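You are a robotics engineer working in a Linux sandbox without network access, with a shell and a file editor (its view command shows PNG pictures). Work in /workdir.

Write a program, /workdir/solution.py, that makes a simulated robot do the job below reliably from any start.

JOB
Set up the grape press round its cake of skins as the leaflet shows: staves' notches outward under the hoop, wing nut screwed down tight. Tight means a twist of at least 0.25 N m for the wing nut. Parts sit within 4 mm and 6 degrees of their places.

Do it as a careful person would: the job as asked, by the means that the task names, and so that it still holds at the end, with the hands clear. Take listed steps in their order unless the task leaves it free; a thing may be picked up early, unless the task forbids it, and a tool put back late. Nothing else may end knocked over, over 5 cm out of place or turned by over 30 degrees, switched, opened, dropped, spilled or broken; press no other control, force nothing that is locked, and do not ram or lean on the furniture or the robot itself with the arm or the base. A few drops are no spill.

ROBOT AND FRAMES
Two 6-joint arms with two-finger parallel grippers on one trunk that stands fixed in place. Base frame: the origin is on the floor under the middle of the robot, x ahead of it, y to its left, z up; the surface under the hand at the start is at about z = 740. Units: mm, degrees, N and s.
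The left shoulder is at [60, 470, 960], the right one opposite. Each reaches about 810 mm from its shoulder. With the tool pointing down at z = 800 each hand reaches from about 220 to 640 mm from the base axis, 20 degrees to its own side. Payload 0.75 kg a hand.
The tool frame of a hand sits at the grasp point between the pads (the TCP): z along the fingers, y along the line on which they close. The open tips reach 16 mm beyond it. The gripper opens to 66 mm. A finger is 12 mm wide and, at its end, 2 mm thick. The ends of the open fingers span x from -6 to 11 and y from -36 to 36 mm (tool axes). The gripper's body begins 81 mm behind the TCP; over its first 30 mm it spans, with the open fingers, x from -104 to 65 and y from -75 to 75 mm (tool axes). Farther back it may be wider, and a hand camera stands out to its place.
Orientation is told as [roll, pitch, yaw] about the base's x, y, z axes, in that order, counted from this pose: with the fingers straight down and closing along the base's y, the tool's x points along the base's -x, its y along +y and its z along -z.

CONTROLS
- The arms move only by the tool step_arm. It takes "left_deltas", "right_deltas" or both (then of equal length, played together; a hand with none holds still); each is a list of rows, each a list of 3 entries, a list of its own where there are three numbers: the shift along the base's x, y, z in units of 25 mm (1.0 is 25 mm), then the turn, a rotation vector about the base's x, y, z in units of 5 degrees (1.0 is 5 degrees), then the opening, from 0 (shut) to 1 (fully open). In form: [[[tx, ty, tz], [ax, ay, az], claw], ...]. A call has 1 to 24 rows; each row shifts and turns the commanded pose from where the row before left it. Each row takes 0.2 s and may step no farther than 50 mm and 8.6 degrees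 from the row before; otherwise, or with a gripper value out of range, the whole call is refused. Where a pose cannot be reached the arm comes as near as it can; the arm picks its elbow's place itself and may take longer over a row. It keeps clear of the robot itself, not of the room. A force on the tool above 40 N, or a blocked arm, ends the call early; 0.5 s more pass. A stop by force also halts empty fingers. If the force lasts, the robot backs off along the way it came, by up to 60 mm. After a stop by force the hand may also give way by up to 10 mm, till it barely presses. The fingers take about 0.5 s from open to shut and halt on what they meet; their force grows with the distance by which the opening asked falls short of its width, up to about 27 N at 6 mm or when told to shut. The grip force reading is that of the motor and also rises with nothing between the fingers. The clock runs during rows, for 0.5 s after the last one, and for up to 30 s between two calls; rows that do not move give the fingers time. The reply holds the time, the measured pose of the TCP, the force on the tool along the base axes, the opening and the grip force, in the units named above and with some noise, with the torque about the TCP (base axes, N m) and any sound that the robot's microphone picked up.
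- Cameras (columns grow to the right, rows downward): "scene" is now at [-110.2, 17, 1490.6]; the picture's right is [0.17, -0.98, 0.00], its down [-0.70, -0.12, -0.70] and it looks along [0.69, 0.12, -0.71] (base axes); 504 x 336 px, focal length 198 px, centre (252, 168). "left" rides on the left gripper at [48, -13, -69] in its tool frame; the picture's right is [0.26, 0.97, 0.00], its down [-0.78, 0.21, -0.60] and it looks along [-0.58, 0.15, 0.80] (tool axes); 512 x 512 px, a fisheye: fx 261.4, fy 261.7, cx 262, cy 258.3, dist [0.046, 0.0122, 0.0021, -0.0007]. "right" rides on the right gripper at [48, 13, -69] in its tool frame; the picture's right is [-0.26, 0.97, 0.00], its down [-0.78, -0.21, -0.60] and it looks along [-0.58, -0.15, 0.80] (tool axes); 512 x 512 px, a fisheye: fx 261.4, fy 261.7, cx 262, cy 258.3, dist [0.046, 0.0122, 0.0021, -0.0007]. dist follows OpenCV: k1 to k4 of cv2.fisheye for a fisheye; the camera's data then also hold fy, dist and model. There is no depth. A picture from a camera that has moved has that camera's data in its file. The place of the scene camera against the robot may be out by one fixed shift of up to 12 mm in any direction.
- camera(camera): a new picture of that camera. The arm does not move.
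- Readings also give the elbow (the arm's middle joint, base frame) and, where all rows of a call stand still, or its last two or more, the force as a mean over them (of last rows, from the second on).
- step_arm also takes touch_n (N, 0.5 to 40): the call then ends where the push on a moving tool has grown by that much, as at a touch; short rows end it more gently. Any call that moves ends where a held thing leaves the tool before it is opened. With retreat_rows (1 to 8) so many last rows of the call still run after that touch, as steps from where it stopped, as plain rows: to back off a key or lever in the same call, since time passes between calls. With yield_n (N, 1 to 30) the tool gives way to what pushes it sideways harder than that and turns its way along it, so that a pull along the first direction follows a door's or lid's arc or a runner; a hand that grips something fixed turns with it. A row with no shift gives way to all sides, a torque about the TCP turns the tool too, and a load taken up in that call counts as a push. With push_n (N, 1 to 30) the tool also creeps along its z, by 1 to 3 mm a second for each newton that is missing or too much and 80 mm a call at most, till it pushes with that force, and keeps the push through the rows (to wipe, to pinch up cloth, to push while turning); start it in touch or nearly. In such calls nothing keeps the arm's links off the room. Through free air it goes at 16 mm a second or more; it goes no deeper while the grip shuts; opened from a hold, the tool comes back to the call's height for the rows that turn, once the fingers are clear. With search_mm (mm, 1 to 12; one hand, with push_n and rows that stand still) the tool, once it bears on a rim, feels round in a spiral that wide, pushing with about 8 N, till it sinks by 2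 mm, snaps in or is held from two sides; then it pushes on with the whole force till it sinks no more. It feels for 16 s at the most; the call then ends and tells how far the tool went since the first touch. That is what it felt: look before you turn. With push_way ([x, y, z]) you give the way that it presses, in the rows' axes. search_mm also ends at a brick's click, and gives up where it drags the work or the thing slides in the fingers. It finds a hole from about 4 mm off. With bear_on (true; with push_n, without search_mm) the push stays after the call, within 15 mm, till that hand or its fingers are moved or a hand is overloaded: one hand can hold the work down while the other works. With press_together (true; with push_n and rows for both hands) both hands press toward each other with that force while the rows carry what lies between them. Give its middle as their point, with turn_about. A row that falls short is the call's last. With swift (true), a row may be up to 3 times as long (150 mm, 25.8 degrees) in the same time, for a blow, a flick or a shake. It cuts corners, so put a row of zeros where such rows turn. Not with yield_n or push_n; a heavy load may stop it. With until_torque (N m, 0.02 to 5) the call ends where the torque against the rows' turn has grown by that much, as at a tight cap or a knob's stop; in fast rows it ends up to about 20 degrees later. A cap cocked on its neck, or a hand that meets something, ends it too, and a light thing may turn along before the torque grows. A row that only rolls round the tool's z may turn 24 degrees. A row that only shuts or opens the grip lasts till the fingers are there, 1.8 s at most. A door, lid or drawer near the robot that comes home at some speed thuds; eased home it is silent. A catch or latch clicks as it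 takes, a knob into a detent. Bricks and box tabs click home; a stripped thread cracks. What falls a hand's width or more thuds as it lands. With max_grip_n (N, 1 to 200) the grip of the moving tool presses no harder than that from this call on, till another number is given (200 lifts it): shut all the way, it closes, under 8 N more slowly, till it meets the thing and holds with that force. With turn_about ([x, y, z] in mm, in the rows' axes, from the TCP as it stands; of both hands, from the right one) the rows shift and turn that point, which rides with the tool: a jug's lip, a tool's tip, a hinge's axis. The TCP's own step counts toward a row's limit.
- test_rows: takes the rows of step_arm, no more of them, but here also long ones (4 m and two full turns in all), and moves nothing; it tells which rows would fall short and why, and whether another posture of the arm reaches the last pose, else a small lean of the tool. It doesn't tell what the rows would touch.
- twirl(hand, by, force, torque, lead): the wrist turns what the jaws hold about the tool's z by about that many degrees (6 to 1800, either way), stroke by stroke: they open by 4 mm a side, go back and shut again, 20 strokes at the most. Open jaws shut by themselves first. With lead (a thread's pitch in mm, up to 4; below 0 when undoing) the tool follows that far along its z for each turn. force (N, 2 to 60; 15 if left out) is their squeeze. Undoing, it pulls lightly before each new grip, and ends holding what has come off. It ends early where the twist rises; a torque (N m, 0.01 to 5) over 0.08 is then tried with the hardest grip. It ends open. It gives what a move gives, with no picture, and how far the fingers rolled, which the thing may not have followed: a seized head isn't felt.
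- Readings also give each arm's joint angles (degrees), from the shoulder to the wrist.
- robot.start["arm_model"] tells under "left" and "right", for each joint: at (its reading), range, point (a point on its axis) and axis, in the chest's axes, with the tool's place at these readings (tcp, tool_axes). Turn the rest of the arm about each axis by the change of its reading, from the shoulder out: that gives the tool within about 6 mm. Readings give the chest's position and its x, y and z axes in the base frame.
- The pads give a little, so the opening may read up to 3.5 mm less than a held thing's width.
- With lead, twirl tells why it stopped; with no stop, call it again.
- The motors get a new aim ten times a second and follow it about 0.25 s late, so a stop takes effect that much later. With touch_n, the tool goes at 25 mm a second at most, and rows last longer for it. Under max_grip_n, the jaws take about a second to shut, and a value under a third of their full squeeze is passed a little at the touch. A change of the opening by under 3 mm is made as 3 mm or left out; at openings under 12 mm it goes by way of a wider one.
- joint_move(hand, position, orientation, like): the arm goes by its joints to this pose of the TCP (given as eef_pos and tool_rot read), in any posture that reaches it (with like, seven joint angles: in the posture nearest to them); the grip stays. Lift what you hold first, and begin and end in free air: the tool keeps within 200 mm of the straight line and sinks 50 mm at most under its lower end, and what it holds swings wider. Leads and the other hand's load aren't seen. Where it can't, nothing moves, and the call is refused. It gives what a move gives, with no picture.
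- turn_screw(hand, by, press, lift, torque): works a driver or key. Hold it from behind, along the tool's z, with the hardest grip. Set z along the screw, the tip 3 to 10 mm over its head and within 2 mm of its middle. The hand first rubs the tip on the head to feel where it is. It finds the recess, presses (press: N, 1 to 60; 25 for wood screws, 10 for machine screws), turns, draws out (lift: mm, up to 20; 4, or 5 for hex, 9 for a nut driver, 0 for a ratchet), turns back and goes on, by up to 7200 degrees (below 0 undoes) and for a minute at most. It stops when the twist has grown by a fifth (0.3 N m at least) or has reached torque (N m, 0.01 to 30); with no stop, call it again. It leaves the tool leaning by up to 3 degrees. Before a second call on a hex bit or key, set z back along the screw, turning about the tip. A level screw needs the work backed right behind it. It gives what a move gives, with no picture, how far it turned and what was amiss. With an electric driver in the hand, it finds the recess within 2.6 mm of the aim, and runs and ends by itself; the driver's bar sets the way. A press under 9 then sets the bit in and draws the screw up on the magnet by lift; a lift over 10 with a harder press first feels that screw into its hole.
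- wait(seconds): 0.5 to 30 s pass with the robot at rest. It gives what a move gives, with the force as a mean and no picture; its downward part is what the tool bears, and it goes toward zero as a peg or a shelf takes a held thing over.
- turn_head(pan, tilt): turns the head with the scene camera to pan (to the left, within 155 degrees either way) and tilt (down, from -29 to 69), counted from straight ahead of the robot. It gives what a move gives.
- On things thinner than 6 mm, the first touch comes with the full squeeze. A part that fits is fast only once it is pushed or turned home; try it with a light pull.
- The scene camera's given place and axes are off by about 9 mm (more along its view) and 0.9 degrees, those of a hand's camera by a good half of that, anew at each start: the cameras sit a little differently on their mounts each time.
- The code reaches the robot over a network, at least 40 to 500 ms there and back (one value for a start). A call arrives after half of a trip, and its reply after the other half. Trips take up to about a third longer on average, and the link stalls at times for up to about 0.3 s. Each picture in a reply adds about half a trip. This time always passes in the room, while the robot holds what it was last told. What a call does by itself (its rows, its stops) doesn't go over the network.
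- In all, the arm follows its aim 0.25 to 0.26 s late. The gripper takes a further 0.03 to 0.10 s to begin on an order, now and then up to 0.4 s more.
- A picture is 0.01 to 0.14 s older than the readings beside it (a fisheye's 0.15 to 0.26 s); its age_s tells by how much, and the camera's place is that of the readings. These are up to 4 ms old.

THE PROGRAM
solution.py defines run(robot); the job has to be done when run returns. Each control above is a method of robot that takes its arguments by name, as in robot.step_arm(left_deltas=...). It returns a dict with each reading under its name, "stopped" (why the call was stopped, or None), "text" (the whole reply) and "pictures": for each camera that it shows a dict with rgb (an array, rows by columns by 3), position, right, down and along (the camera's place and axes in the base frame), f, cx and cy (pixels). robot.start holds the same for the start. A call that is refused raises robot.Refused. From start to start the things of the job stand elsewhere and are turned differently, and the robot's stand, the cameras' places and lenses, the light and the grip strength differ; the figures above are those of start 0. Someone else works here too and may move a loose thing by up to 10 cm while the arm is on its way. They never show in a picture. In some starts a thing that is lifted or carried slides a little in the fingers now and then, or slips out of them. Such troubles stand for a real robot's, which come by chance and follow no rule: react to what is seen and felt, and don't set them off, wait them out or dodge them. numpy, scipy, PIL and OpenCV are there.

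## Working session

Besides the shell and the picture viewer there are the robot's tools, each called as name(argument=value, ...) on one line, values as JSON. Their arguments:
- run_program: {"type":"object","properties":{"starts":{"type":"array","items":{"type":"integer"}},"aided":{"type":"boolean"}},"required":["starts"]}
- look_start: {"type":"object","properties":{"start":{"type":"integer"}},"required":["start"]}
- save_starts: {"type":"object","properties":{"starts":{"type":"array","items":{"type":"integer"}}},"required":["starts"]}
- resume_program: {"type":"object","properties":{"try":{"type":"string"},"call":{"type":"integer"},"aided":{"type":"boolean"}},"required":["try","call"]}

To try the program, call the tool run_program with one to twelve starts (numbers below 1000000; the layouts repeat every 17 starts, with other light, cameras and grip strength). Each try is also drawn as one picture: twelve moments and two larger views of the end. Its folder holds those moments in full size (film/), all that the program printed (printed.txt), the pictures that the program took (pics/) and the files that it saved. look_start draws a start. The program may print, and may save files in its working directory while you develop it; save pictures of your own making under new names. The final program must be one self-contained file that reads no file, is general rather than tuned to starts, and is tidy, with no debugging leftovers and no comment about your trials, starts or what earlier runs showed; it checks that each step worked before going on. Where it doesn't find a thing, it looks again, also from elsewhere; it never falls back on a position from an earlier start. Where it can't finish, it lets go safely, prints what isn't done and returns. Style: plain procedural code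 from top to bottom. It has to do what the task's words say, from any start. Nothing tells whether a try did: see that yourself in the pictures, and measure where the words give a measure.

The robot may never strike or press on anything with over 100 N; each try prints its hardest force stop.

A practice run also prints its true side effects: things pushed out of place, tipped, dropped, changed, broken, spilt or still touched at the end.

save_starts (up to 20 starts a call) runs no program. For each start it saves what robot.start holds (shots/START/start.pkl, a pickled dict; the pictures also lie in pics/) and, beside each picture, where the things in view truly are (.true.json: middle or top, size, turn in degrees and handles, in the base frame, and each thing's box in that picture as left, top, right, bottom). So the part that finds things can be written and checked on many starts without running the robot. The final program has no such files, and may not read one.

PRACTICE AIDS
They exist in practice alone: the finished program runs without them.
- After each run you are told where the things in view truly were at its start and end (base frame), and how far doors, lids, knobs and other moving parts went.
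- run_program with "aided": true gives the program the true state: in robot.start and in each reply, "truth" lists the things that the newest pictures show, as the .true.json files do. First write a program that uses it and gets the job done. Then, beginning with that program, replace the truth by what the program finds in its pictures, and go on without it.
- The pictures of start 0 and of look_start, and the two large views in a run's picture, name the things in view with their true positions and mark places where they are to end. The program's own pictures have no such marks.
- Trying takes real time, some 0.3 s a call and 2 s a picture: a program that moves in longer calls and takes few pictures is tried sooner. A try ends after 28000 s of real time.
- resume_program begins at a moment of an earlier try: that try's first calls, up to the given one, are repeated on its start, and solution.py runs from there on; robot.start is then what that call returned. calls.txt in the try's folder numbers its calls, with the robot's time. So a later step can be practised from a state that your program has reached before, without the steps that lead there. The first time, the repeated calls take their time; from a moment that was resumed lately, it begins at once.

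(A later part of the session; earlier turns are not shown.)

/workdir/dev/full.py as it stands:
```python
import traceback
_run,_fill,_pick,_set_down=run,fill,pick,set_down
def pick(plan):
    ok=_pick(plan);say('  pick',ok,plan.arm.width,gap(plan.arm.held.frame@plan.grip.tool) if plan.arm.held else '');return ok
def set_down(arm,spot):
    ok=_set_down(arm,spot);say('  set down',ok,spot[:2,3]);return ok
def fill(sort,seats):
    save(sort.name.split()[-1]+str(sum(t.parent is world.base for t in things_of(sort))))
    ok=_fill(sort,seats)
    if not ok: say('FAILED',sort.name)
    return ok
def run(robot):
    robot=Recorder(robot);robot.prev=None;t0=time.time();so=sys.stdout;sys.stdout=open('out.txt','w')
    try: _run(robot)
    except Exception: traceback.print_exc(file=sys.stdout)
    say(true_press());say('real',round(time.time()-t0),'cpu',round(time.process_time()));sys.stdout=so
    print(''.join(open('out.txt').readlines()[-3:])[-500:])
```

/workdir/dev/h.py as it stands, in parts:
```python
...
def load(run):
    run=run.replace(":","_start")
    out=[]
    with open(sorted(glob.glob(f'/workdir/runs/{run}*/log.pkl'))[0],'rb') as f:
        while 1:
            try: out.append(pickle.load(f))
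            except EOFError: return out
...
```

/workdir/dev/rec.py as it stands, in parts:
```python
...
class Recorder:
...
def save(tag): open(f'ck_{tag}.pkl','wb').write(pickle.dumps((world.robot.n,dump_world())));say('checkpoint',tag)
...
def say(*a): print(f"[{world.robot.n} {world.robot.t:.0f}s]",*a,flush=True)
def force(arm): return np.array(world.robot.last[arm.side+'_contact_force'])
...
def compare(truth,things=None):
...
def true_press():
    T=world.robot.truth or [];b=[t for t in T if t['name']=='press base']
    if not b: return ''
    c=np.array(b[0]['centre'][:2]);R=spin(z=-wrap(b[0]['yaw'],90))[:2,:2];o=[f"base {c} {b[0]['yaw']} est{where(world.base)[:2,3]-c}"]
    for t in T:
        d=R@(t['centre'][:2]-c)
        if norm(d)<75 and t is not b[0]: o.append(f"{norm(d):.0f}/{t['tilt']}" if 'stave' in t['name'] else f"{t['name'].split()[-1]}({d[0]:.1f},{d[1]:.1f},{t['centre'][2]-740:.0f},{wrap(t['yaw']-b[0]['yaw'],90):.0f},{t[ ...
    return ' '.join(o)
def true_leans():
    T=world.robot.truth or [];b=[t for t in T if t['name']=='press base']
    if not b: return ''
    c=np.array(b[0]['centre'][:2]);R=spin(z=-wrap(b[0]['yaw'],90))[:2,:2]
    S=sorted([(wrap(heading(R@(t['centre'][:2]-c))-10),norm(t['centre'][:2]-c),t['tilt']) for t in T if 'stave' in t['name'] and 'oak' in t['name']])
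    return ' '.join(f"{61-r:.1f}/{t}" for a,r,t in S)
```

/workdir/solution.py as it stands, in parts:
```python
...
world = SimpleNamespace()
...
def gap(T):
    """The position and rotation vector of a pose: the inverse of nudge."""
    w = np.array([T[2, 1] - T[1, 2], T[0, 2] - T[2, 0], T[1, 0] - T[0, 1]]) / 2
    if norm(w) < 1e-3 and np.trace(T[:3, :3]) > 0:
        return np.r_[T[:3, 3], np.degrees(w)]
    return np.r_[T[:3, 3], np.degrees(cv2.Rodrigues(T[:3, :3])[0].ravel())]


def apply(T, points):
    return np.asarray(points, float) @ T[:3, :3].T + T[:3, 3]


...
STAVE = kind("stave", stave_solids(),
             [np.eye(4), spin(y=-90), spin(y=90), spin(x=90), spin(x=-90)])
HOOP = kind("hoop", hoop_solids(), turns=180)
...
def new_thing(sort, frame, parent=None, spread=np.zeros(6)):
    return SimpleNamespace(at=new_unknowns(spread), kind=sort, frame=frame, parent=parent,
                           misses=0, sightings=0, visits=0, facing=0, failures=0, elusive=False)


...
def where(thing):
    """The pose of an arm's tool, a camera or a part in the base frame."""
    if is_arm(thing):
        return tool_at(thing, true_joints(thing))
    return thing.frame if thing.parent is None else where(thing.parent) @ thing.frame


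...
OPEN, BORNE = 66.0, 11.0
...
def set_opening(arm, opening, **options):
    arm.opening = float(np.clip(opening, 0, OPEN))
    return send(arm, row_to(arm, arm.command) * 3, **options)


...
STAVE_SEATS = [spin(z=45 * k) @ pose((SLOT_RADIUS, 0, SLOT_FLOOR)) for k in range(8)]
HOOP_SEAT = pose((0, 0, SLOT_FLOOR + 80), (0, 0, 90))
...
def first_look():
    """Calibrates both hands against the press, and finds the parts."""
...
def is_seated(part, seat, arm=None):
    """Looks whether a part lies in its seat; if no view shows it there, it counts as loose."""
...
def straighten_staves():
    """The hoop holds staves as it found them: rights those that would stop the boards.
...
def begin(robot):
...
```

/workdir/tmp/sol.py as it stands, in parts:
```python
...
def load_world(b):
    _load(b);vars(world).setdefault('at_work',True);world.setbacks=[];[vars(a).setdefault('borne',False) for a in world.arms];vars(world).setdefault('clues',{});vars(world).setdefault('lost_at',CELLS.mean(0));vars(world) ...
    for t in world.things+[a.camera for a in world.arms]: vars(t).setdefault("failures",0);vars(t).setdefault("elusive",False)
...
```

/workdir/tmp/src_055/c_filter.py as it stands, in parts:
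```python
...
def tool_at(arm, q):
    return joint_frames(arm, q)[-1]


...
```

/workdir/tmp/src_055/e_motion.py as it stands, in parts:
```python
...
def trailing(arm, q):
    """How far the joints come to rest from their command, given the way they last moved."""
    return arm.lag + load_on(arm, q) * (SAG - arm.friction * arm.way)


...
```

```bash
cd /workdir; cat dev/rec.py; cat dev/ed.py; cat dev/build.py; grep -n "def first_look" -A40 src/h_look.py; grep -n "def seated" -A6 src/*.py; grep -n "def put_away" -A25 src/*.py; ls runs/055_start142/pics | grep -E "^(57|58|59|60|61)" | grep png
```

```text
import pickle,time,io,sys
np.set_printoptions(precision=1,suppress=True,linewidth=170)
KINDS={k.name:k for k in (BASE,STAVE,HOOP,BOARD,BLOCK,PLATE,NUT,RACK,LEAFLET,JUG)}
NAMES={'press base':BASE,'oak stave':STAVE,'iron hoop':HOOP,'half board':BOARD,'dark block':BLOCK,'pressure plate':PLATE,'wing nut':NUT,'stave holder':RACK}
def dump_world():
    f=io.BytesIO();p=pickle.Pickler(f);ids={id(k):n for n,k in KINDS.items()};p.persistent_id=lambda o:ids.get(id(o))
    p.dump({k:v for k,v in vars(world).items() if k not in('robot','reply','clues')});return f.getvalue()
def load_world(b):
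    _load(b);vars(world).setdefault('at_work',True);world.setbacks=[];[vars(a).setdefault('borne',False) for a in world.arms];vars(world).setdefault('clues',{});vars(world).setdefault('lost_at',CELLS.mean(0));vars(world).setdefault('site',world.base.frame)
    for t in world.things+[a.camera for a in world.arms]: vars(t).setdefault("failures",0);vars(t).setdefault("elusive",False)
def _load(b):
    u=pickle.Unpickler(io.BytesIO(b));u.persistent_load=KINDS.get;vars(world).update(u.load())
class Recorder:
    def __init__(s,robot): s.r=robot;s.start=s.last=robot.start;s.Refused=robot.Refused;s.f=open('log.pkl','wb');s.n=s.t=0;s.truth=robot.start.get('truth');s.put('start',{},robot.start)
    def put(s,*e): pickle.dump(e,s.f);s.f.flush()
    def __getattr__(s,name):
        def call(**k):
            if s.n and hasattr(world,'arms'): s.put('world',{'n':s.n},dump_world() if s.prev=='camera' or name=='camera' else None)
            r=getattr(s.r,name)(**k);s.n+=1;s.prev=name;s.last=r if 'time' in r else s.last;s.t=s.last.get('time',0);s.truth=r.get('truth',s.truth)
            q=dict(r)
            if name!='camera': q['pictures']={}
            s.put(name,k,q);return r
        return call
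def save(tag): open(f'ck_{tag}.pkl','wb').write(pickle.dumps((world.robot.n,dump_world())));say('checkpoint',tag)
def resume(robot,path):
    n,b=pickle.load(open('/workdir/runs/'+path,'rb'));load_world(b);world.robot=Recorder(robot);world.robot.n=n;world.robot.prev=None
    for a in world.arms:
        if path<'036': a.lag=a.lag-load_on(a,a.read)*SAG;a.friction=FRICTION;a.lag_cov=np.array([np.diag([.2,(f/8)**2]) for f in FRICTION])
def say(*a): print(f"[{world.robot.n} {world.robot.t:.0f}s]",*a,flush=True)
def force(arm): return np.array(world.robot.last[arm.side+'_contact_force'])
def truth_of(thing):
    c=[t for t in world.robot.truth or [] if NAMES.get(t['name']) is thing.kind];b=[t for t in world.robot.truth or [] if t['name']=='press base']
    if not c or not b: return None
    t=min(c,key=lambda t:norm(middle_of(thing)-t['centre']));return 'true-base',np.array(t['centre'])-b[0]['centre'][:2]-0 if 0 else np.array(t['centre'])-[*b[0]['centre'][:2],TABLE],t['yaw'],t['tilt'],'est',middle_of(thing)-where(world.base)[:3,3]
def compare(truth,things=None):
    out=[];free=list(things or world.things)
    for t in truth:
        k=NAMES.get(t['name']);c=[a for a in free if a.kind is k]
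        a=min(c,key=lambda a:norm(middle_of(a)-t['centre']),default=None)
        if a is None or norm(middle_of(a)-t['centre'])>40: out.append(f"MISS {t['name']} {t['centre']}");continue
        free.remove(a);d=middle_of(a)-t['centre'];y=wrap(heading(where(a)[:3,0])-t['yaw'],k.turns) if k is not PLATE else 0
        out.append(f"{k.name[:2]}({d[0]:.0f},{d[1]:.0f},{y:.0f})"+("L" if where(a)[2,2]<.9 else "")+("?" if a.sightings<2 else "")+(f"f{a.facing:.0f}" if k is STAVE else ''))
    return ' '.join(out+[f"{'EXTRA ' if a.kind in NAMES.values() and a.kind is not RACK else ''}{a.kind.name[:4]}{where(a)[:2,3].round()}#{a.sightings}" for a in free])
def true_press():
    T=world.robot.truth or [];b=[t for t in T if t['name']=='press base']
    if not b: return ''
    c=np.array(b[0]['centre'][:2]);R=spin(z=-wrap(b[0]['yaw'],90))[:2,:2];o=[f"base {c} {b[0]['yaw']} est{where(world.base)[:2,3]-c}"]
    for t in T:
        d=R@(t['centre'][:2]-c)
        if norm(d)<75 and t is not b[0]: o.append(f"{norm(d):.0f}/{t['tilt']}" if 'stave' in t['name'] else f"{t['name'].split()[-1]}({d[0]:.1f},{d[1]:.1f},{t['centre'][2]-740:.0f},{wrap(t['yaw']-b[0]['yaw'],90):.0f},{t['tilt']})")
    return ' '.join(o)
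def true_leans():
    T=world.robot.truth or [];b=[t for t in T if t['name']=='press base']
    if not b: return ''
    c=np.array(b[0]['centre'][:2]);R=spin(z=-wrap(b[0]['yaw'],90))[:2,:2]
    S=sorted([(wrap(heading(R@(t['centre'][:2]-c))-10),norm(t['centre'][:2]-c),t['tilt']) for t in T if 'stave' in t['name'] and 'oak' in t['name']])
    return ' '.join(f"{61-r:.1f}/{t}" for a,r,t in S)
def sub(f,a,b):
    f='/workdir/src/'+[x for x in __import__('os').listdir('/workdir/src') if x.startswith(f)][0]
    s=open(f).read(); assert s.count(a)==1,(f,s.count(a),a); open(f,'w').write(s.replace(a,b))
def redo(f,name,new):
    """replaces the function of this name"""
    import re
    f='/workdir/src/'+[x for x in __import__('os').listdir('/workdir/src') if x.startswith(f)][0]
    s=open(f).read(); m=re.search(r'^def '+name+r'\(.*?(?=\n\n\n|\n\Z)',s,re.S|re.M); assert m,name
    open(f,'w').write(s[:m.start()]+new.strip('\n')+s[m.end():] if new else s[:m.start()].rstrip('\n')+s[m.end():])
"""python3 dev/build.py [extra.py ...]: joins src/*.py (+ dev extras) into solution.py"""
import glob,sys
def source(extras=()):
    s=''.join(open(f).read() for f in sorted(glob.glob('/workdir/src/*.py'))+list(extras))
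    return s if extras else ''.join(l for l in s.splitlines(True) if not l.rstrip().endswith('#DEV'))
if __name__=='__main__':
    head="import os; os.environ['OPENBLAS_NUM_THREADS']='1'\n" if sys.argv[1:] else ''
    open('/workdir/solution.py','w').write(head+source(sys.argv[1:]))
134:def first_look():
135-    """Calibrates both hands against the press, and finds the parts."""
136-    for arm in world.arms:
137-        clear_the_way(arm)
138-        side, found = np.sign(arm.shoulder[1]), 0
139-        for place, azimuth, lean in FIRST_VIEWS:
140-            tool = pointing(np.array(place) * [1, side, 1], azimuth * side, lean)
141-            follow(arm, joint_steps([true_joints(arm), joints_for(arm, tool)]))
142-            if found >= 2:
143-                look_round(arm)
144-                continue
145-            pic = take_picture(arm)
146-            if not found:
147-                calibrate_mount(pic)
148-            found += (found and track(pic, world.base)) or find_base(pic)
149-        arm.knows_press = found > 0
150-    if not all(arm.knows_press for arm in world.arms):
151-        return False
152-    complete_stock()
153-    return True
src/d_vision.py:611:def seated(sort):
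src/d_vision.py-612-    return [part for part in parts_on(world.base) if part.kind is sort]
src/d_vision.py-613-
src/d_vision.py-614-
src/d_vision.py-615-def loose_parts(sort=None):
src/d_vision.py-616-    return [thing for thing in world.things
src/d_vision.py-617-            if thing.kind.grips and thing.parent is None and sort in (None, thing.kind)]
src/i_handle.py:262:def put_away(arm):
src/i_handle.py-263-    """Sets down whatever the hand holds, where it is easy to take again."""
src/i_handle.py-264-    for _ in range(5):
src/i_handle.py-265-        check_grip(arm)
src/i_handle.py-266-        stop = arm.held and stopover_for(arm)
src/i_handle.py-267-        if stop:
src/i_handle.py-268-            set_down(arm, stop.spot)
src/i_handle.py-269-
src/i_handle.py-270-
src/i_handle.py-271-def shove(thing, site, way, far):
src/i_handle.py-272-    """Pushes a thing with the shut fingertips, from a free site of its own frame."""
src/i_handle.py-273-    ahead, costs = where(thing)[:3, :3] @ way, shove_costs(thing, site, way, far)
src/i_handle.py-274-    side, index = cheapest(costs)
src/i_handle.py-275-    arm = world.arms[side]
src/i_handle.py-276-
src/i_handle.py-277-    def goal(height):
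src/i_handle.py-278-        return backed(pose(apply(where(thing), site)) @ SHOVES[index].tool, height)
src/i_handle.py-279-
src/i_handle.py-280-    if costs.min() == np.inf or not clear_the_way(arm):
src/i_handle.py-281-        return False
src/i_handle.py-282-    set_opening(arm, 0)
src/i_handle.py-283-    if not travel(arm, goal(HOVER)):
src/i_handle.py-284-        return False
src/i_handle.py-285-    for height in (15, 0):
src/i_handle.py-286-        pic = take_picture(arm)
src/i_handle.py-287-        if not (find_press(pic) and (thing is world.base or still_there(pic, thing))):
572_right.png
576_right.png
579_right.png
584_right.png
587_right.png
594_left.png
600_right.png
606_left.png
608_left.png
612_left.png
```

```bash
cd /workdir; sed -n 1,140p src/g_plan.py; grep -n "def grip_costs" -A45 src/*.py | head -80
```

```text
# ------------------------------------------------------------------ choosing grips

PAD, TIP = np.array([3.0, 0.0, 10.5]), np.array([3.0, 0.0, 16.7])
HOVER, LAST_RESORT, PUSH, BEHIND = 45.0, 20.0, 45, 7


def grips(sites, azimuth, width, most_lean=60, cost=0.0, step=10, fits=True):
    """Grips with level jaws at these sites, leaning about the line on which they close.

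    A grip that doesn't fit serves only to carry the thing to a better place.
    """
    return [SimpleNamespace(tool=pointing(site, azimuth + flip, lean) @ pose(-PAD), width=width,
                            cost=cost + (lean / 45) ** 2 + (lean < -5) * 0.5 + off,
                            least_room=1.5, fits=fits)
            for site, off in sites for flip in (0, 180)
            for lean in range(-most_lean, most_lean + 1, step)]


def side_grips(sites, width):
    """Grips on both faces of a flat thing, from these sites and azimuths, to turn it over."""
    return [SimpleNamespace(tool=pointing(site, azimuth + skew, 90, roll) @ pose(-PAD), width=width,
                            cost=3 + (skew / 45) ** 2, least_room=1.5, fits=False)
            for site, azimuth in sites for skew in range(-45, 46, 15) for roll in (-90, 90)]


STAVE.grips = (
    grips([((-2.5, y, 91.5), abs(y) / 25) for y in (-8, 0, 8)], 90, 7, 65, step=5)
    + grips([((0, 0, 70), 1)], 90, 12, 130, cost=2)
    + grips([((-2.5, 0, 88), 0), ((-3, 0, 70), 0.5), ((3, 0, 70), 0.5)], 0, 38, 130, cost=1))
STAVE.grips += [grip for x, azimuth, width in ((-3, 0, 38), (3, 0, 38), (0, 90, 12)) for grip in
                grips([((x, 0, 15), 5), ((x, 0, 45), 4)], azimuth, width, 120, step=20, fits=False)]
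PINCHES = grips([((0, y, 93), abs(y) / 10) for y in (-9, 0, 9)], 90, 12, 50)
LUG_PINCHES = grips([((11.6, 0, 93), 0)], 90, 35, 50, step=5)
HOOP.grips = [grip for side in (45, 90, 135) for grip in
              grips([(apply(spin(z=side), (65, 0, 11)), 0)], side + 90, 4.8, 40, step=5)]
BOARD.grips = grips([((26, y, 25), abs(y) / 30) for y in (-24, -12, 0, 12, 24)], 90, 14)
BOARD.grips += side_grips([((9, -26, 6.5), 0), ((9, 26, 6.5), 0), ((43.5, 0, 6.5), 180)], 13)
BLOCK.grips = grips([((x, 0, 17), (x / 30) ** 2) for x in (-32, -22, -12, 0, 12, 22, 32)], 0, 24)
SLIDES = grips([((x, 0, 17), abs(x) / 30) for x in (-42, -32, -22, 22, 32, 42)], 0, 24, 50)
# A low lens sees a block end on, and loses its far end in the gloss.
for each in BLOCK.grips + SLIDES:
    each.cost += max(60 - apply(each.tool, (48, 0, -69))[2], 0) / 7
PLATE.grips = grips([((0, 0, 15.5), 0)], 0, 34, 50, step=5) + side_grips([((-25, 0, 3), 0)], 6)
NUT.grips = [grip for azimuth in (0, -22, 22) for grip in
             grips([((0, 0, 11), abs(azimuth) / 15)], azimuth, 32.2, 50, step=5)]
NUT.grips += grips([((x, 0, 26), 2) for x in (-24, 24)], 0, 8.2, fits=False)
NUT.grips += grips([((0, 0, 25), LAST_RESORT + 6)], 90, 60, fits=False)
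NUT.grips += [grip for azimuth in (-40, 40) for grip in
              grips([((0, 0, 12), 5)], azimuth, 32.2, 50, fits=False)]
NUT.grips += side_grips([((0, -11, 9.75), 90), ((0, 11, 9.75), -90)], 19.5)
SHOVES = [SimpleNamespace(tool=pointing((0, 0, 0), azimuth, lean, roll) @ pose(-TIP), width=0,
                          cost=(lean / 45) ** 2, least_room=1.5)
          for azimuth in range(-80, 81, 20) for lean in range(0, 51, 10)
          for roll in range(-90, 91, 30)]


def cheapest(costs):
    """The arm and the grip with the least cost."""
    return np.unravel_index(costs.argmin(), costs.shape)


def setback_costs(choices):
    """For each arm and grip, a cost for the failures with them at the step now in work."""
    costs = np.zeros((2, len(choices)))
    for side, used in world.setbacks:
        costs[side] += [3 if grip is used else 1 for grip in choices]
    return costs


def approach(swing=0, tip=0, play=22, cost=0):
    """A way to aim open jaws at a thing, which they will swing or tip as they close."""
    return SimpleNamespace(swing=swing, tip=tip, play=play, cost=cost)


def swung(thing, angle):
    """The pose of a thing, turned about its own upright through its middle."""
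    return where(thing) @ pose(thing.kind.middle, angle * UP) @ pose(-thing.kind.middle)


def tipped(thing, grip, angle):
    """A grip with its jaws out of level by this angle or, if they close upright, slanting by it."""
    up, pad = where(thing)[2, :3], apply(grip.tool, PAD)
    axis = np.cross(up, grip.tool[:3, 1])
    if norm(axis) < 0.5:
        turn = pose(pad, angle * grip.tool[:3, 0])
    else:
        turn = pose(pad + abs(angle) / 7 * up, angle * axis)
    return SimpleNamespace(tool=turn @ pose(-pad) @ grip.tool, width=grip.width,
                           least_room=grip.least_room)


def is_slanting(tools):
    """Whether one finger is underneath the other."""
    return np.abs(tools[..., 2:3, 1:2]) > 0.47


def backed(tools, distance):
    """Tool poses drawn off a thing: straight up or, if the jaws are slanting, along the fingers."""
    return np.where(is_slanting(tools), tools @ pose((0, 0, -distance)), raised(tools, distance))


def grip_strain(frame, choices, lift):
    """For each arm and grip, the cost of holding a thing at this frame and above it."""
    tools = frame @ np.array([grip.tool for grip in choices])
    return np.array([np.maximum(strain(arm, tools), strain(arm, backed(tools, lift)))
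                     for arm in world.arms])


def grip_costs(frame, choices, scene, play, lift=HOVER, own=()):
    """The same, with a cost for nearness to other things when the jaws have this play."""
    least = min(grip.least_room for grip in choices)
    cost = grip_strain(frame, choices, lift)
    tools = frame @ np.array([grip.tool for grip in choices])
    widths = np.array([grip.width for grip in choices])
    for width in set(widths):
        points = hand_points(min(width + play, OPEN))
        which = np.flatnonzero((widths == width) & np.isfinite(cost).any(0))
        room = np.where(clearance(points, tools[which], list(own), FAR) > 0.8, FAR, -FAR)
        for height in (0, 14, 30, HOVER):
            left = room > least
            room[left] = np.minimum(room[left], clearance(
                points, backed(tools[which[left]], height), scene, floor=8))
        cost[:, which] += np.where(room > least, 8 / np.maximum(room, 1), np.inf)
    return cost


def in_rack(thing):
    """Whether a thing stands in the rack, which would turn along with it."""
    T = where(thing)
    places = [apply(inv(where(rack)), T[:3, 3]) for rack in things_of(RACK)]
    return T[2, 2] > 0.9 and any((np.abs(place) < (95, 60, 12)).all() for place in places)


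def approaches(thing):
    """The ways of aiming the jaws at a thing as it lies, the likeliest first."""
    sort, T = thing.kind, where(thing)
    swings = range(0, 360, sort.turns) if sort in (PLATE, HOOP) else [0]
    ways = [approach(swing) for swing in swings]
src/g_plan.py:111:def grip_costs(frame, choices, scene, play, lift=HOVER, own=()):
src/g_plan.py-112-    """The same, with a cost for nearness to other things when the jaws have this play."""
src/g_plan.py-113-    least = min(grip.least_room for grip in choices)
src/g_plan.py-114-    cost = grip_strain(frame, choices, lift)
src/g_plan.py-115-    tools = frame @ np.array([grip.tool for grip in choices])
src/g_plan.py-116-    widths = np.array([grip.width for grip in choices])
src/g_plan.py-117-    for width in set(widths):
src/g_plan.py-118-        points = hand_points(min(width + play, OPEN))
src/g_plan.py-119-        which = np.flatnonzero((widths == width) & np.isfinite(cost).any(0))
src/g_plan.py-120-        room = np.where(clearance(points, tools[which], list(own), FAR) > 0.8, FAR, -FAR)
src/g_plan.py-121-        for height in (0, 14, 30, HOVER):
src/g_plan.py-122-            left = room > least
src/g_plan.py-123-            room[left] = np.minimum(room[left], clearance(
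src/g_plan.py-124-                points, backed(tools[which[left]], height), scene, floor=8))
src/g_plan.py-125-        cost[:, which] += np.where(room > least, 8 / np.maximum(room, 1), np.inf)
src/g_plan.py-126-    return cost
src/g_plan.py-127-
src/g_plan.py-128-
src/g_plan.py-129-def in_rack(thing):
src/g_plan.py-130-    """Whether a thing stands in the rack, which would turn along with it."""
src/g_plan.py-131-    T = where(thing)
src/g_plan.py-132-    places = [apply(inv(where(rack)), T[:3, 3]) for rack in things_of(RACK)]
src/g_plan.py-133-    return T[2, 2] > 0.9 and any((np.abs(place) < (95, 60, 12)).all() for place in places)
src/g_plan.py-134-
src/g_plan.py-135-
src/g_plan.py-136-def approaches(thing):
src/g_plan.py-137-    """The ways of aiming the jaws at a thing as it lies, the likeliest first."""
src/g_plan.py-138-    sort, T = thing.kind, where(thing)
src/g_plan.py-139-    swings = range(0, 360, sort.turns) if sort in (PLATE, HOOP) else [0]
src/g_plan.py-140-    ways = [approach(swing) for swing in swings]
src/g_plan.py-141-    if sort.slopes and T[2, 2] < -0.9:
src/g_plan.py-142-        ways += [approach(swing, tip, play, 4)
src/g_plan.py-143-                 for swing in swings for tip in (-45, 45) for play in (20, 25)]
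src/g_plan.py-144-    elif in_rack(thing):
src/g_plan.py-145-        ways += [approach(swing, play=27, cost=LAST_RESORT + 4) for swing in (-10, 10)]
src/g_plan.py-146-    elif len(swings) == 1 and lies_flat(thing):
src/g_plan.py-147-        upright = T[2, 2] > 0.9
src/g_plan.py-148-        ways += [approach(swing, play=22 + abs(swing) / 2, cost=abs(swing) / 6 - 1)
src/g_plan.py-149-                 for swing in (-15, 15, -30, 30) if upright]
src/g_plan.py-150-        ways += [approach(swing, tip, 26 + abs(swing) / 2,
src/g_plan.py-151-                          LAST_RESORT + abs(tip) / 10 + abs(swing) / 6)
src/g_plan.py-152-                 for swing in (0, -30, 30) for tip in (-12, 12, -24, 24) if upright or not swing]
src/g_plan.py-153-    return ways + [approach(swing, play=11, cost=LAST_RESORT + 2) for swing in swings]
src/g_plan.py-154-
src/g_plan.py-155-
src/g_plan.py-156-def suits(way, grip, sort):
```

```bash
cd /workdir; cat > dev/r142.py <<'EOF'
_settle=settle
def settle(arm,goal,slack=1.0,point=(0,0,0),*a,**k):
    ok=_settle(arm,goal,slack,point,*a,**k)
    if slack==0.8: say('    settle',ok,arm.side,(inv(goal)[:3,:3]@(apply(where(arm),point)-apply(goal,point))),'base',apply(where(arm),point)-apply(goal,point),gap(inv(goal)@where(arm))[3:],force(arm),arm.borne,arm.width)
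    return ok
def run(robot):
    t0=time.time();so=sys.stdout;sys.stdout=open('out.txt','w')
    try:
        a=robot.camera(camera='left');b=robot.camera(camera='right');w=robot.wait(seconds=.5)
        R=Recorder(robot);R.prev=None;R.start={**w,'pictures':{'left':a['pictures']['left'],'right':b['pictures']['right']}}
        begin(R)
        for arm in world.arms: arm.adrift=True;set_opening(arm,OPEN)
        for k in range(8):
            t=new_thing(STAVE,STAVE_SEATS[k],world.base,[.6,.6,.2,.4,.4,.8]);t.seat=STAVE_SEATS[k];t.sightings=5;t.facing=100;world.things.append(t)
        t=new_thing(HOOP,HOOP_SEAT,world.base,[.6,.6,.2,.4,.4,3]);t.seat=HOOP_SEAT;t.sightings=5;world.things.append(t);hoop=t
        say('first',first_look());world.site=where(world.base);world.at_work=True;say(compare(R.truth or []));say(true_press())
        say('hoop',is_seated(hoop,hoop.seat));save('ready')
        say('straighten',straighten_staves());say(true_press(),true_leans())
    except Exception: traceback.print_exc(file=sys.stdout)
    say(true_press());say('real',round(time.time()-t0));sys.stdout=so
    print(''.join(open('out.txt').readlines()[-3:])[-400:])
EOF
python3 dev/build.py dev/rec.py dev/full.py dev/r142.py; python3 -c "import ast;ast.parse(open('solution.py').read())"
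```

```text
(no output)
```

resume_program(try="055_start142", call=575, aided=true)

```text
start 142: the program ran to its end; ended at 1436 s after 66 calls; force stops 0; side effects: none; picture: runs/056_start142/film.png
truly, at the start (base frame, mm): press base middle [474.0, -84.0, 840.0], turned -92.0 degrees; oak stave middle [543.0, 133.0, 791.0], turned -8.0 degrees; oak stave middle [585.0, 94.0, 791.0], turned 31.0 degrees; oak stave middle [648.0, 112.0, 791.0], turned 65.0 degrees; oak stave middle [535.0, 263.0, 791.0], turned -160.0 degrees; oak stave middle [364.0, 361.0, 791.0], turned -176.0 degrees; oak stave middle [335.0, -104.0, 791.0], turned 146.0 degrees; oak stave middle [644.0, -39.0, 791.0], turned 52.0 degrees; oak stave middle [582.0, 339.0, 791.0], turned -10.0 degrees; iron hoop middle [380.0, -343.0, 749.0], turned -87.0 degrees; half board middle [594.0, -246.0, 760.0], turned -74.0 degrees; dark block middle [635.0, -395.0, 752.0], turned -62.0 degrees; half board middle [527.0, -359.0, 760.0], turned 70.0 degrees; dark block middle [721.0, -521.0, 752.0], turned 103.0 degrees; pressure plate middle [397.0, -578.0, 750.0], turned 134.0 degrees; wing nut middle [623.0, -111.0, 757.0], turned -115.0 degrees
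truly, at the end (base frame, mm): press base middle [474.0, -84.0, 840.0], turned -92.0 degrees; oak stave middle [433.0, -40.0, 817.0], turned 132.0 degrees; oak stave middle [429.0, -125.0, 817.0], turned -137.0 degrees; oak stave middle [413.0, -81.0, 817.0], turned 178.0 degrees; oak stave middle [471.0, -145.0, 817.0], turned -92.0 degrees; oak stave middle [518.0, -44.0, 817.0], turned 43.0 degrees; oak stave middle [515.0, -129.0, 817.0], turned -47.0 degrees; oak stave middle [535.0, -86.0, 817.0], turned -2.0 degrees; oak stave middle [477.0, -25.0, 817.0], turned 88.0 degrees; iron hoop middle [473.0, -88.0, 855.0], turned 87.0 degrees; half board middle [594.0, -246.0, 760.0], turned -74.0 degrees; dark block middle [635.0, -395.0, 752.0], turned -62.0 degrees; half board middle [527.0, -359.0, 760.0], turned 70.0 degrees; dark block middle [721.0, -521.0, 752.0], turned 103.0 degrees; pressure plate middle [397.0, -578.0, 750.0], turned 134.0 degrees; wing nut middle [623.0, -111.0, 757.0], turned -115.0 degrees
[63 1436s] base [474. -84.] -92.0 est[2.8 1. ] 60/1 61/0 61/0 61/0 59/3 61/0 61/0 59/3 hoop(-0.9,-4.0,115,-1,0) 0.1/0 -0.1/0 0.1/0 -0.0/0 1.5/3 1.9/3 0.9/1 -0.1/0
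[63 1436s] base [474. -84.] -92.0 est[2.8 1. ] 60/1 61/0 61/0 61/0 59/3 61/0 61/0 59/3 hoop(-0.9,-4.0,115,-1,0)
[63 1436s] real 158
```

```bash
cd /workdir; cat runs/056_start142/out.txt | cut -c1-330; ls runs/056_start142 runs/056_start142/pics | grep -v json
```

```text
[48 1412s] first True
[48 1412s] pr(3,1,-0) st(2,2,1)f100 st(3,0,-0)f100 st(3,0,-0)f100 st(4,1,-0)f100 st(4,3,-0)f100 st(3,1,-0)f100 st(3,1,-0)f100 st(2,3,-0)f100 ho(4,5,1) ha(3,0,-0) bl(3,-1,0) ha(3,-1,-0) bl(3,-2,-0) pr(3,-2,0) wi(3,6,1)? leaf[ 702. -170.]#6 rack[435. 189.]#1 jug[ 851. -496.]#1
[48 1412s] base [474. -84.] -92.0 est[2.8 1. ] 60/1 61/0 61/0 61/0 59/3 61/0 61/0 59/3 hoop(-0.9,-4.0,115,-1,0)
[51 1417s]   not seen in seat
[54 1422s]   not seen in seat
[57 1427s]   not seen in seat
[57 1427s] hoop False
[57 1427s] checkpoint ready
[63 1436s]   leans 8 [-0. -0. -0. -0. -0. -0. -0. -0.] 0.1/0 -0.1/0 0.1/0 -0.0/0 1.5/3 1.9/3 0.9/1 -0.1/0
[63 1436s] straighten False
[63 1436s] base [474. -84.] -92.0 est[2.8 1. ] 60/1 61/0 61/0 61/0 59/3 61/0 61/0 59/3 hoop(-0.9,-4.0,115,-1,0) 0.1/0 -0.1/0 0.1/0 -0.0/0 1.5/3 1.9/3 0.9/1 -0.1/0
[63 1436s] base [474. -84.] -92.0 est[2.8 1. ] 60/1 61/0 61/0 61/0 59/3 61/0 61/0 59/3 hoop(-0.9,-4.0,115,-1,0)
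[63 1436s] real 158
runs/056_start142:
calls.txt
ck_ready.pkl
film
film.png
log.pkl
out.txt
pics
printed.txt
solution.py

runs/056_start142/pics:
624_left.png
625_left.png
626_right.png
632_left.png
634_left.png
636_left.png
638_left.png
641_left.png
644_right.png
646_right.png
648_right.png
650_right.png
652_right.png
657_right.png
661_right.png
664_right.png
668_left.png
671_left.png
674_left.png
```

```bash
cd /workdir; tail -22 runs/056_start142/calls.txt; cat dev/sh.py; cat dev/pn.py; cat dev/lg.py; sed -n 1,132p src/h_look.py
```

```text
620 1397.8 s camera
621 1403.0 s step_arm
622 1404.3 s step_arm
623 1404.5 s camera
624 1407.8 s step_arm
625 1409.3 s step_arm
626 1411.7 s step_arm
627 1414.1 s step_arm
628 1415.7 s step_arm
629 1417.2 s step_arm
630 1418.7 s step_arm
631 1420.2 s step_arm
632 1421.8 s step_arm
633 1423.8 s step_arm
634 1425.0 s step_arm
635 1426.6 s step_arm
636 1428.1 s step_arm
637 1429.8 s step_arm
638 1431.2 s step_arm
639 1432.7 s step_arm
640 1434.4 s step_arm
641 1436.1 s step_arm
"""sh.py rundir cols size n,n,...: raw pictures of a run"""
import sys,glob,cv2,numpy as np
d,c,z=sys.argv[1],int(sys.argv[2]),int(sys.argv[3]);ims=[]
for n in sys.argv[4].split(','):
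    im=cv2.imread(glob.glob(f'/workdir/runs/{d}/pics/{int(n):03d}_*.png')[0]);im=(255*(im/255.)**.65).astype('u1')[::-1,::-1]
    im=cv2.resize(im,(z,z),interpolation=cv2.INTER_AREA);cv2.putText(im,n,(3,14),0,.5,(255,255,0));ims.append(im)
while len(ims)%c: ims.append(ims[0]*0)
cv2.imwrite('/workdir/tmp/a.png',np.vstack([np.hstack(ims[i:i+c]) for i in range(0,len(ims),c)]))
"""pn.py half cols size run:start,n,n ...: chosen pictures with the estimates"""
from h import *
a=sys.argv;z,c,size=map(int,a[1:4]);ims=[]
for spec in a[4:]:
    run,*ns=spec.split(',')
    for n,get in pictures(run):
        if str(n) in ns:
            pic=get();h=pic.arm.held
            im=drawn(pic,None,size,None if z==256 else (pixel(pic,apply(inv(where(pic.camera)),apply(where(h),(0,0,30)) if h and h.kind is STAVE else middle_of(h) if h else apply(where(pic.arm),PAD))),z));cv2.putText(im,f'{run} {n}',(3,14),0,.5,(255,255,0));ims.append(im)
sheet(ims,min(c,len(ims)))
"""lg.py run lo hi: calls"""
from h import *
L=load(sys.argv[1]);n=None
first=[k['n'] for nm,k,r in L if nm=='world'][0];n=first-(L[1][0]!='world')
for nm,k,r in L[1:]:
    if nm=='world': continue
    n+=1
    if int(sys.argv[2])<=n<=int(sys.argv[3]):
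        s='left' if 'left_deltas' in k or k.get('camera')=='left' or k.get('hand')=='left' else 'right'
        if nm=='camera': print(n,'cam',s[0]);continue
        rows=k.get(s+'_deltas',[])
        print(n,s[0],len(rows),f"o{rows[-1][2]*66:.0f}",'w',r[s+'_grip_width'],r[s+'_eef_pos'],r[s+'_contact_force'],r['stopped'] or '', 'OOR' if 'out of reach' in r['text'] else '',[l for l in r['text'].split('\n') if 'sound' in l] or '')


# ------------------------------------------------------------------ looking about

# Hand poses for the first look round, high over the table: place, azimuth, lean.
FIRST_VIEWS = [((330, 250, 1060), -45, 10), ((250, 200, 1010), -80, 0), ((450, 280, 1030), -65, 20),
               ((330, 130, 1060), -10, 15), ((300, 380, 1040), 0, 15)]


def visible(arm, tool, points, farthest, leaving=None):
    """Which of the points the arm's camera would see well from this tool pose."""
    to_camera = inv(tool @ arm.camera.frame)
    local = apply(to_camera, points)
    distance = norm(local, axis=1)
    scene = [(fingertips(OPEN) + finger_roots(OPEN), inv(arm.camera.frame)),
             (PLATFORM.solids, to_camera)]
    scene += [(thing.kind.solids, to_camera @ where(thing))
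              for thing in world.things if thing is not leaving]
    unhidden = cast(scene, local / distance[:, None])[0] > distance - 15
    return unhidden & (local[:, 2] > 0.65 * distance) & (distance < farthest)


def find_press(pic):
    """Follows the press as a whole, or finds it anew, and then measures it part by part."""
    base = world.base
    share, parts = in_sight(pic, base, 600), parts_on(base)
    if share < 0.1:
        return True
    if not track(pic, base, [doubt_of(base, [4, 4, 0, 0, 0, 3])], parts):
        if share < 0.4:
            return True
        say('  PRESS NOT SEEN')#DEV
        if not (track(pic, base, [doubt_of(base, [15, 15, 0, 0, 0, 8])] * 3, parts)
                or find_base(pic)):
            return False
        square_base()
    if parts and norm(middle_of(base) - where(pic.camera)[:3, 3]) < 330:
        for thing in [base] + [part for part in parts if part.kind is not STAVE]:
            track(pic, thing)
    return True


def unsettle_press():
    """After a touch, the parts on the press may lie a little differently."""
    for part in parts_on(world.base):
        if part.kind is not STAVE:
            loosen(part, [1, 1, 0, 0, 0, 1.5])


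def look_round(arm):
    """Takes a picture and brings everything that it shows up to date."""
    pic = take_picture(arm)
    if find_press(pic):
        take_stock(pic)
        world.unseen &= ~visible(arm, where(arm), CELLS, 380)
    return pic


def clear_the_way(arm):
    return all(park(other) for other in world.arms if other is not arm)


def look_at(points, thing=None, arms=None):
    """Takes a free hand's camera to where it sees most of the points, and looks."""
    middle, scene, views = points.mean(0), scene_without(), []
    for arm in arms or [arm for arm in world.arms if arm.held is None]:
        azimuths = heading(middle - arm.shoulder) + world.dice.uniform(-70, 70, 120)
        tools = np.array([
            pointing(middle, azimuth, world.dice.uniform(0, 60), world.dice.normal(0, 15))
            @ pose((0, 0, -world.dice.uniform(90, 260))) @ pose(turn=world.dice.normal(0, 10, 3))
            for azimuth in azimuths])
        tools = tools[(strain(arm, tools) < 1.5) & (height_of(hand_points(OPEN), tools) > OVERHEAD)]
        if len(tools):
            for tool in tools[clearance(hand_points(OPEN), tools, scene) >= AMPLE][:25]:
                share = visible(arm, tool, points, 400, thing).mean()
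                bother = norm(tool[:3, 3] - middle) + 0.15 * norm((tool - where(arm))[:3, 3])
                views.append((bother / 600 - share, arm, tool))
    for _, arm, tool in sorted(views, key=lambda view: view[0])[:3]:
        if clear_the_way(arm) and travel(arm, tool):
            set_opening(arm, OPEN)
            return look_round(arm)
    return None


def look_at_thing(thing):
    return look_at(apply(where(thing), thing.kind.cloud[::len(thing.kind.cloud) // 25]), thing)


def missing_kinds():
    return [sort for sort, count in STOCK if sort.grips and len(things_of(sort)) < count]


def doubtful_things():
    return [thing for thing in loose_parts() if thing.visits < 2
            and (thing.sightings < 2 or (lookalikes(thing) and thing.facing < SURE_OF_FACING))]


def search_table():
    """Looks at some large patch of the table that hasn't been seen lately."""
    near_an_arm = np.min([norm(CELLS - arm.shoulder, axis=1) for arm in world.arms], 0) < 790
    open_table = near_an_arm & (CELLS[:, 0] > world.table_edge)
    for leaflet in things_of(LEAFLET):
        open_table &= apply(inv(where(leaflet)), CELLS)[:, 0] < 0
    open_table &= norm((CELLS - middle_of(world.base))[:, :2], axis=1) > 110
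    if (world.unseen & open_table).sum() < 8:
        world.unseen[:] = True
    left = np.flatnonzero(world.unseen & open_table)
    near = norm(CELLS[left, None] - CELLS[left], axis=2) < 110
    patch = left[near[(near.sum(1) * world.dice.uniform(0.7, 1, len(left))).argmax()]]
    look_at(CELLS[patch])
    world.unseen[patch] &= world.unseen[patch].mean() < 0.8


def complete_stock(needed=None):
    """Looks closer at doubtful things and searches for missing ones, until all are found.

    A search that has failed is made again only when the needed kind has run out.
    """
    for turn in range(18):
        doubtful, missing = doubtful_things(), missing_kinds()
        if doubtful:
            doubtful[0].visits += 1
            look_at_thing(doubtful[0])
        elif not missing or (world.searched and (needed not in missing or loose_parts(needed))):
            break
        elif world.at_work and turn % 3 == 0:
            look_at(world.lost_at + world.dice.normal(0, [30, 30, 15], (25, 3)))
        else:
            search_table()
    world.searched = True
    world.unseen &= bool(missing_kinds())
```

```bash
cd /workdir/dev; python3 lg.py 056_start142 1 66 2>&1 | cut -c1-200; grep -n "def travel" -A48 ../src/f_clear.py; grep -n "def park" -A25 ../src/*.py; grep -n "def take_picture" -A28 ../src/d_vision.py
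```

```text
1 l 3 o66 w 66.0 [442.0, -66.0, 1013.3] [3.0, -1.6, -1.7]   
2 r 3 o66 w 66.0 [250.8, -445.4, 1096.1] [-0.4, 0.1, 0.0]   
3 l 23 o66 w 66.0 [304.5, 289.4, 1160.9] [4.2, -1.8, 2.2]   
4 cam l
5 l 15 o66 w 66.0 [280.8, 157.5, 1018.4] [0.7, 0.0, 1.6]   
6 cam l
7 l 13 o66 w 66.0 [423.3, 271.0, 985.2] [2.9, -0.5, 0.4]   
8 cam l
9 l 23 o66 w 66.0 [341.9, 151.4, 1062.5] [-2.1, 7.0, -0.4]   
10 cam l
11 l 24 o66 w 66.0 [427.8, 439.6, 1102.6] [4.7, -0.5, 2.2]   
12 l 3 o66 w 66.0 [424.1, 444.4, 1097.8] [3.2, 0.3, 0.6]   
13 cam l
14 l 11 o66 w 66.0 [259.2, 446.4, 1155.9] [1.5, 0.2, 1.6]   
15 r 14 o66 w 66.0 [332.8, -252.1, 1059.4] [-2.7, -1.6, -1.1]   
16 cam r
17 r 9 o66 w 66.0 [250.5, -199.8, 1010.3] [0.3, -0.2, 0.9]   
18 cam r
19 r 16 o66 w 66.0 [450.1, -284.8, 1025.7] [-4.1, -0.8, -1.6]   
20 cam r
21 r 17 o66 w 66.0 [334.5, -138.4, 1060.7] [-1.2, -3.8, -2.9]   
22 cam r
23 r 16 o66 w 66.0 [297.8, -380.9, 1038.1] [2.6, 1.2, 2.2]   
24 cam r
25 l 7 o66 w 66.0 [278.0, 463.7, 1096.8] [0.4, -0.5, 1.9]   
26 r 19 o66 w 66.0 [364.2, -553.5, 892.2] [1.1, -0.3, 2.2]   
27 r 3 o66 w 66.0 [363.9, -553.4, 891.9] [0.8, 0.4, 2.0]   
28 cam r
29 r 24 o66 w 66.0 [649.5, -567.9, 893.3] [-6.4, 1.2, -0.8]   
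30 r 1 o66 w 66.0 [649.8, -567.9, 893.2] [-5.5, 1.8, -0.6]   
31 r 3 o66 w 66.0 [649.9, -567.8, 893.2] [-6.3, 1.0, -0.3]   
32 cam r
33 r 13 o66 w 66.0 [567.8, -399.4, 895.6] [4.7, 1.6, -0.9]   
34 r 3 o66 w 66.0 [567.7, -399.4, 895.8] [5.2, 0.7, -0.6]   
35 cam r
36 r 24 o66 w 66.0 [248.3, -440.4, 1085.1] [2.4, 0.4, 1.5]   
37 l 22 o66 w 66.0 [524.8, 475.7, 820.1] [-4.0, -1.0, 0.4]   
38 l 3 o66 w 66.0 [524.9, 475.7, 820.1] [-3.6, -0.3, 0.6]   
39 cam l
40 l 15 o66 w 66.0 [557.8, 179.4, 853.7] [-0.2, 0.0, 1.8]   
41 l 3 o66 w 66.0 [557.7, 179.5, 853.4] [0.8, -0.3, 1.3]   
42 cam l
43 l 17 o66 w 66.0 [558.3, 62.0, 828.1] [-6.8, 11.5, 4.5]   
44 l 3 o66 w 66.0 [558.3, 62.0, 828.2] [-6.5, 9.9, 3.2]   
45 cam l
46 l 24 o66 w 66.0 [536.9, 54.7, 888.5] [-3.2, 4.2, 1.9]  OOR 
47 l 21 o66 w 66.0 [540.9, 54.8, 879.0] [0.7, -2.0, -1.1]  OOR 
48 l 24 o66 w 66.0 [572.9, 35.3, 896.8] [-4.0, 3.0, -1.6]  OOR 
49 l 24 o66 w 66.0 [572.3, 32.0, 901.5] [-0.7, 0.0, -1.4]  OOR 
50 l 24 o66 w 66.0 [565.7, 23.1, 903.8] [2.7, -2.9, -3.0]  OOR 
51 l 24 o66 w 66.0 [566.9, 25.9, 906.4] [0.4, -1.0, -2.0]  OOR 
52 l 14 o66 w 66.0 [566.6, 26.5, 919.1] [-0.1, 0.5, -1.2]  OOR 
53 l 23 o66 w 66.0 [568.6, 24.7, 931.8] [0.6, -0.1, -1.8]  OOR 
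54 l 24 o66 w 66.0 [563.9, 20.7, 945.3] [0.1, -1.4, -3.3]  OOR 
55 l 24 o66 w 66.0 [563.1, 21.6, 959.6] [-0.6, 0.4, -2.0]  OOR 
56 l 24 o66 w 66.0 [557.8, 30.5, 964.3] [-0.8, 0.5, 1.3]  OOR 
57 l 24 o66 w 66.0 [547.9, 34.0, 972.3] [-3.5, 3.5, -0.4]  OOR 
58 l 24 o66 w 66.0 [548.7, 30.6, 972.2] [0.0, 0.2, -1.1]  OOR 
59 l 15 o66 w 66.0 [546.6, 24.5, 982.9] [1.4, -1.4, -1.7]  OOR 
60 l 24 o66 w 66.0 [544.4, 22.2, 981.9] [0.4, -0.1, -2.0]  OOR 
61 l 24 o66 w 66.0 [544.3, 22.8, 987.6] [0.5, -0.6, -2.2]  OOR 
62 l 24 o66 w 66.0 [608.2, -15.5, 1008.7] [-1.5, 1.6, -4.2]  OOR 
63 l 24 o66 w 66.0 [606.1, -11.5, 1022.6] [1.0, 0.6, -0.2]  OOR 
158:def travel(arm, goal):
159-    """Takes the arm to a pose by a clear way, and tells whether it got there."""
160-    steps = route(arm, goal) if reachable(arm, goal) else None
161-    return steps is not None and not follow(arm, steps)
162-
163-
164-def park(arm):
165-    spot = pointing((250, np.sign(arm.shoulder[1]) * 440, 1090), 0)
166-    return norm((where(arm) - spot)[:3, 3]) < 40 or travel(arm, spot)
../src/f_clear.py:164:def park(arm):
../src/f_clear.py-165-    spot = pointing((250, np.sign(arm.shoulder[1]) * 440, 1090), 0)
../src/f_clear.py-166-    return norm((where(arm) - spot)[:3, 3]) < 40 or travel(arm, spot)
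61:def take_picture(arm):
62-    shot = world.robot.camera(camera=arm.side)["pictures"][arm.side]
63-    rgb = shot["rgb"].astype("f4")
64-    fade_play(arm)
65-    pic = SimpleNamespace(
66-        arm=arm, camera=arm.camera, size=np.array(rgb.shape[1::-1]), maps={},
67-        centre=np.array([shot["cx"], shot["cy"]]), focal=np.array([shot["f"], shot["fy"]]),
68-        bend=np.r_[shot["dist"][::-1], 1], smooth=cv2.GaussianBlur(rgb, (0, 0), 0.6),
69-        hand=fingertips(arm.width + 1) + finger_roots(arm.width))
70-    logs = np.log(cv2.GaussianBlur(rgb, (0, 0), 0.8) + 3)
71-    tint = np.dstack([logs[..., 0] - logs[..., 1], logs[..., 1] - logs[..., 2], logs.mean(2)])
72-    if arm.white is None:
73-        arm.white = table_colour(pic, tint)
74-    pic.tint = tint - arm.white
75-    return pic
76-
77-
78-def likeness(pic, stuff, blur=0):
79-    """For each pixel, from 0 to 1, how much its colour is that of the stuff."""
80-    if (stuff, blur) not in pic.maps:
81-        if blur:
82-            pic.maps[stuff, blur] = cv2.GaussianBlur(likeness(pic, stuff), (0, 0), blur)
83-        else:
84-            off = np.min([np.square((pic.tint - tint[:3]) / tint[3:]) @ np.full(3, 1 / 3, "f4")
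85-                          for tint in np.float32(TINTS[stuff])], 0)
86-            pic.maps[stuff, blur] = 1 / (1 + off * off * off)
87-    return pic.maps[stuff, blur]
88-
89-
```

```bash
cd /workdir/dev; cat > /tmp/q.py <<'EOF'
import sys; sys.path.insert(0,'/workdir/dev')
from h import *
import pickle
n,b=pickle.load(open('/workdir/runs/056_start142/ck_ready.pkl','rb'));load_world(b)
for a in world.arms: print(a.side,a.lag,a.offsets,a.adrift,a.read)
L=load('056_start142')
print(L[0][2]['left_tool_rot'],L[0][2]['right_tool_rot'])
k=0
for nm,kw,r in L[1:]:
    if nm=='step_arm' and 'out of reach' in r['text']:
        print(r['text'][:900]);k+=1
        if k>1:break
EOF
python3 /tmp/q.py
```

```text
left [ -2.6 -17.9  33.5   9.9 -53.1 -10.2] [-1.8  0.4 -0.8  2.8  2.8  2.3] True [ 52.2  60.4  17.2 -36.7  82.3  18.5]
right [ 0.5 -0.2  0.9 -0.3 -0.1  0.3] [-0.7 -0.2 -0.2  1.4 -0.2  1. ] False [  9.9 -31.8 114.6  -1.   97.7   7.5]
[-33.5, -17.2, 0.0] [-1.4, 0.5, 0.8]
time: 1407.8
left_eef_pos: [536.9, 54.7, 888.5]
left_tool_rot: [26.4, -14.6, -39.6]
left_contact_force: [-3.2, 4.2, 1.9]
left_ft_torque: [-0.05, -0.11, -0.06]
left_grip_width: 66.0
left_gripper_force: 0.1
left_joint angles: [49.7, 66.7, 0.0, 16.0, -28.5, 88.2, 12.1]
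left_elbow: [253.9, 242.0, 1023.9]
left hand out of reach, approached as far as the arm can: row 8 (row 8: joint 2 at its end (1 is at the shoulder); short by 11.0 mm and 1.0 degrees)
right_eef_pos: [246.7, -440.9, 1084.3]
right_tool_rot: [-1.0, 0.3, 2.2]
right_contact_force: [0.3, 0.5, 0.3]
right_ft_torque: [-0.03, -0.03, 0.0]
right_grip_width: 66.0
right_gripper_force: 0.0
right_joint angles: [9.9, -31.7, 0.0, 114.5, -1.0, 97.7, 7.5]
right_elbow: [-45.2, -488.0, 1246.1]
left joints allow a turn about the tool's z of: [180.0, -160.0]
chest position: [0.0, -0.1, 959.9]
chest axes: [[1.0, 0.0, 0.0], [0.0, 1.0, 0.0], [0.0, 0.0,
time: 1409.3
left_eef_pos: [540.9, 54.8, 879.0]
left_tool_rot: [23.4, -12.8, -42.3]
left_contact_force: [0.7, -2.0, -1.1]
left_ft_torque: [0.09, 0.06, 0.04]
left_grip_width: 66.0
left_gripper_force: 0.0
left_joint angles: [48.3, 68.9, 0.0, 12.5, -24.6, 88.7, 7.1]
left_elbow: [259.9, 245.1, 1013.0]
left hand out of reach, approached as far as the arm can: row 2 (row 2: the arm is stretched; short by 8.0 mm and 5.0 degrees)
right_eef_pos: [246.7, -440.9, 1084.3]
right_tool_rot: [-1.0, 0.3, 2.2]
right_contact_force: [-0.4, 0.2, -0.3]
right_ft_torque: [-0.03, -0.02, -0.01]
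right_grip_width: 66.0
right_gripper_force: 0.1
right_joint angles: [9.9, -31.7, 0.0, 114.5, -1.0, 97.7, 7.5]
right_elbow: [-46.1, -488.1, 1246.0]
left joints allow a turn about the tool's z of: [180.0, -160.0]
chest position: [0.0, -0.1, 959.9]
chest axes: [[1.0, 0.0, 0.0], [0.0, 1.0, 0.0], [0.0, 0.0, 1.0]]
head pan, tilt
```

```bash
cd /workdir; python3 - <<'EOF'
s=open('dev/r142.py').read()
s=s.replace("for arm in world.arms: arm.adrift=True;set_opening(arm,OPEN)","for arm in world.arms: arm.lag=np.zeros(6);arm.command=tool_at(arm,arm.read-trailing(arm,arm.read));arm.adrift=True;set_opening(arm,OPEN)")
open('dev/r142.py','w').write(s)
EOF
python3 dev/build.py dev/rec.py dev/full.py dev/r142.py
```

```text
(no output)
```

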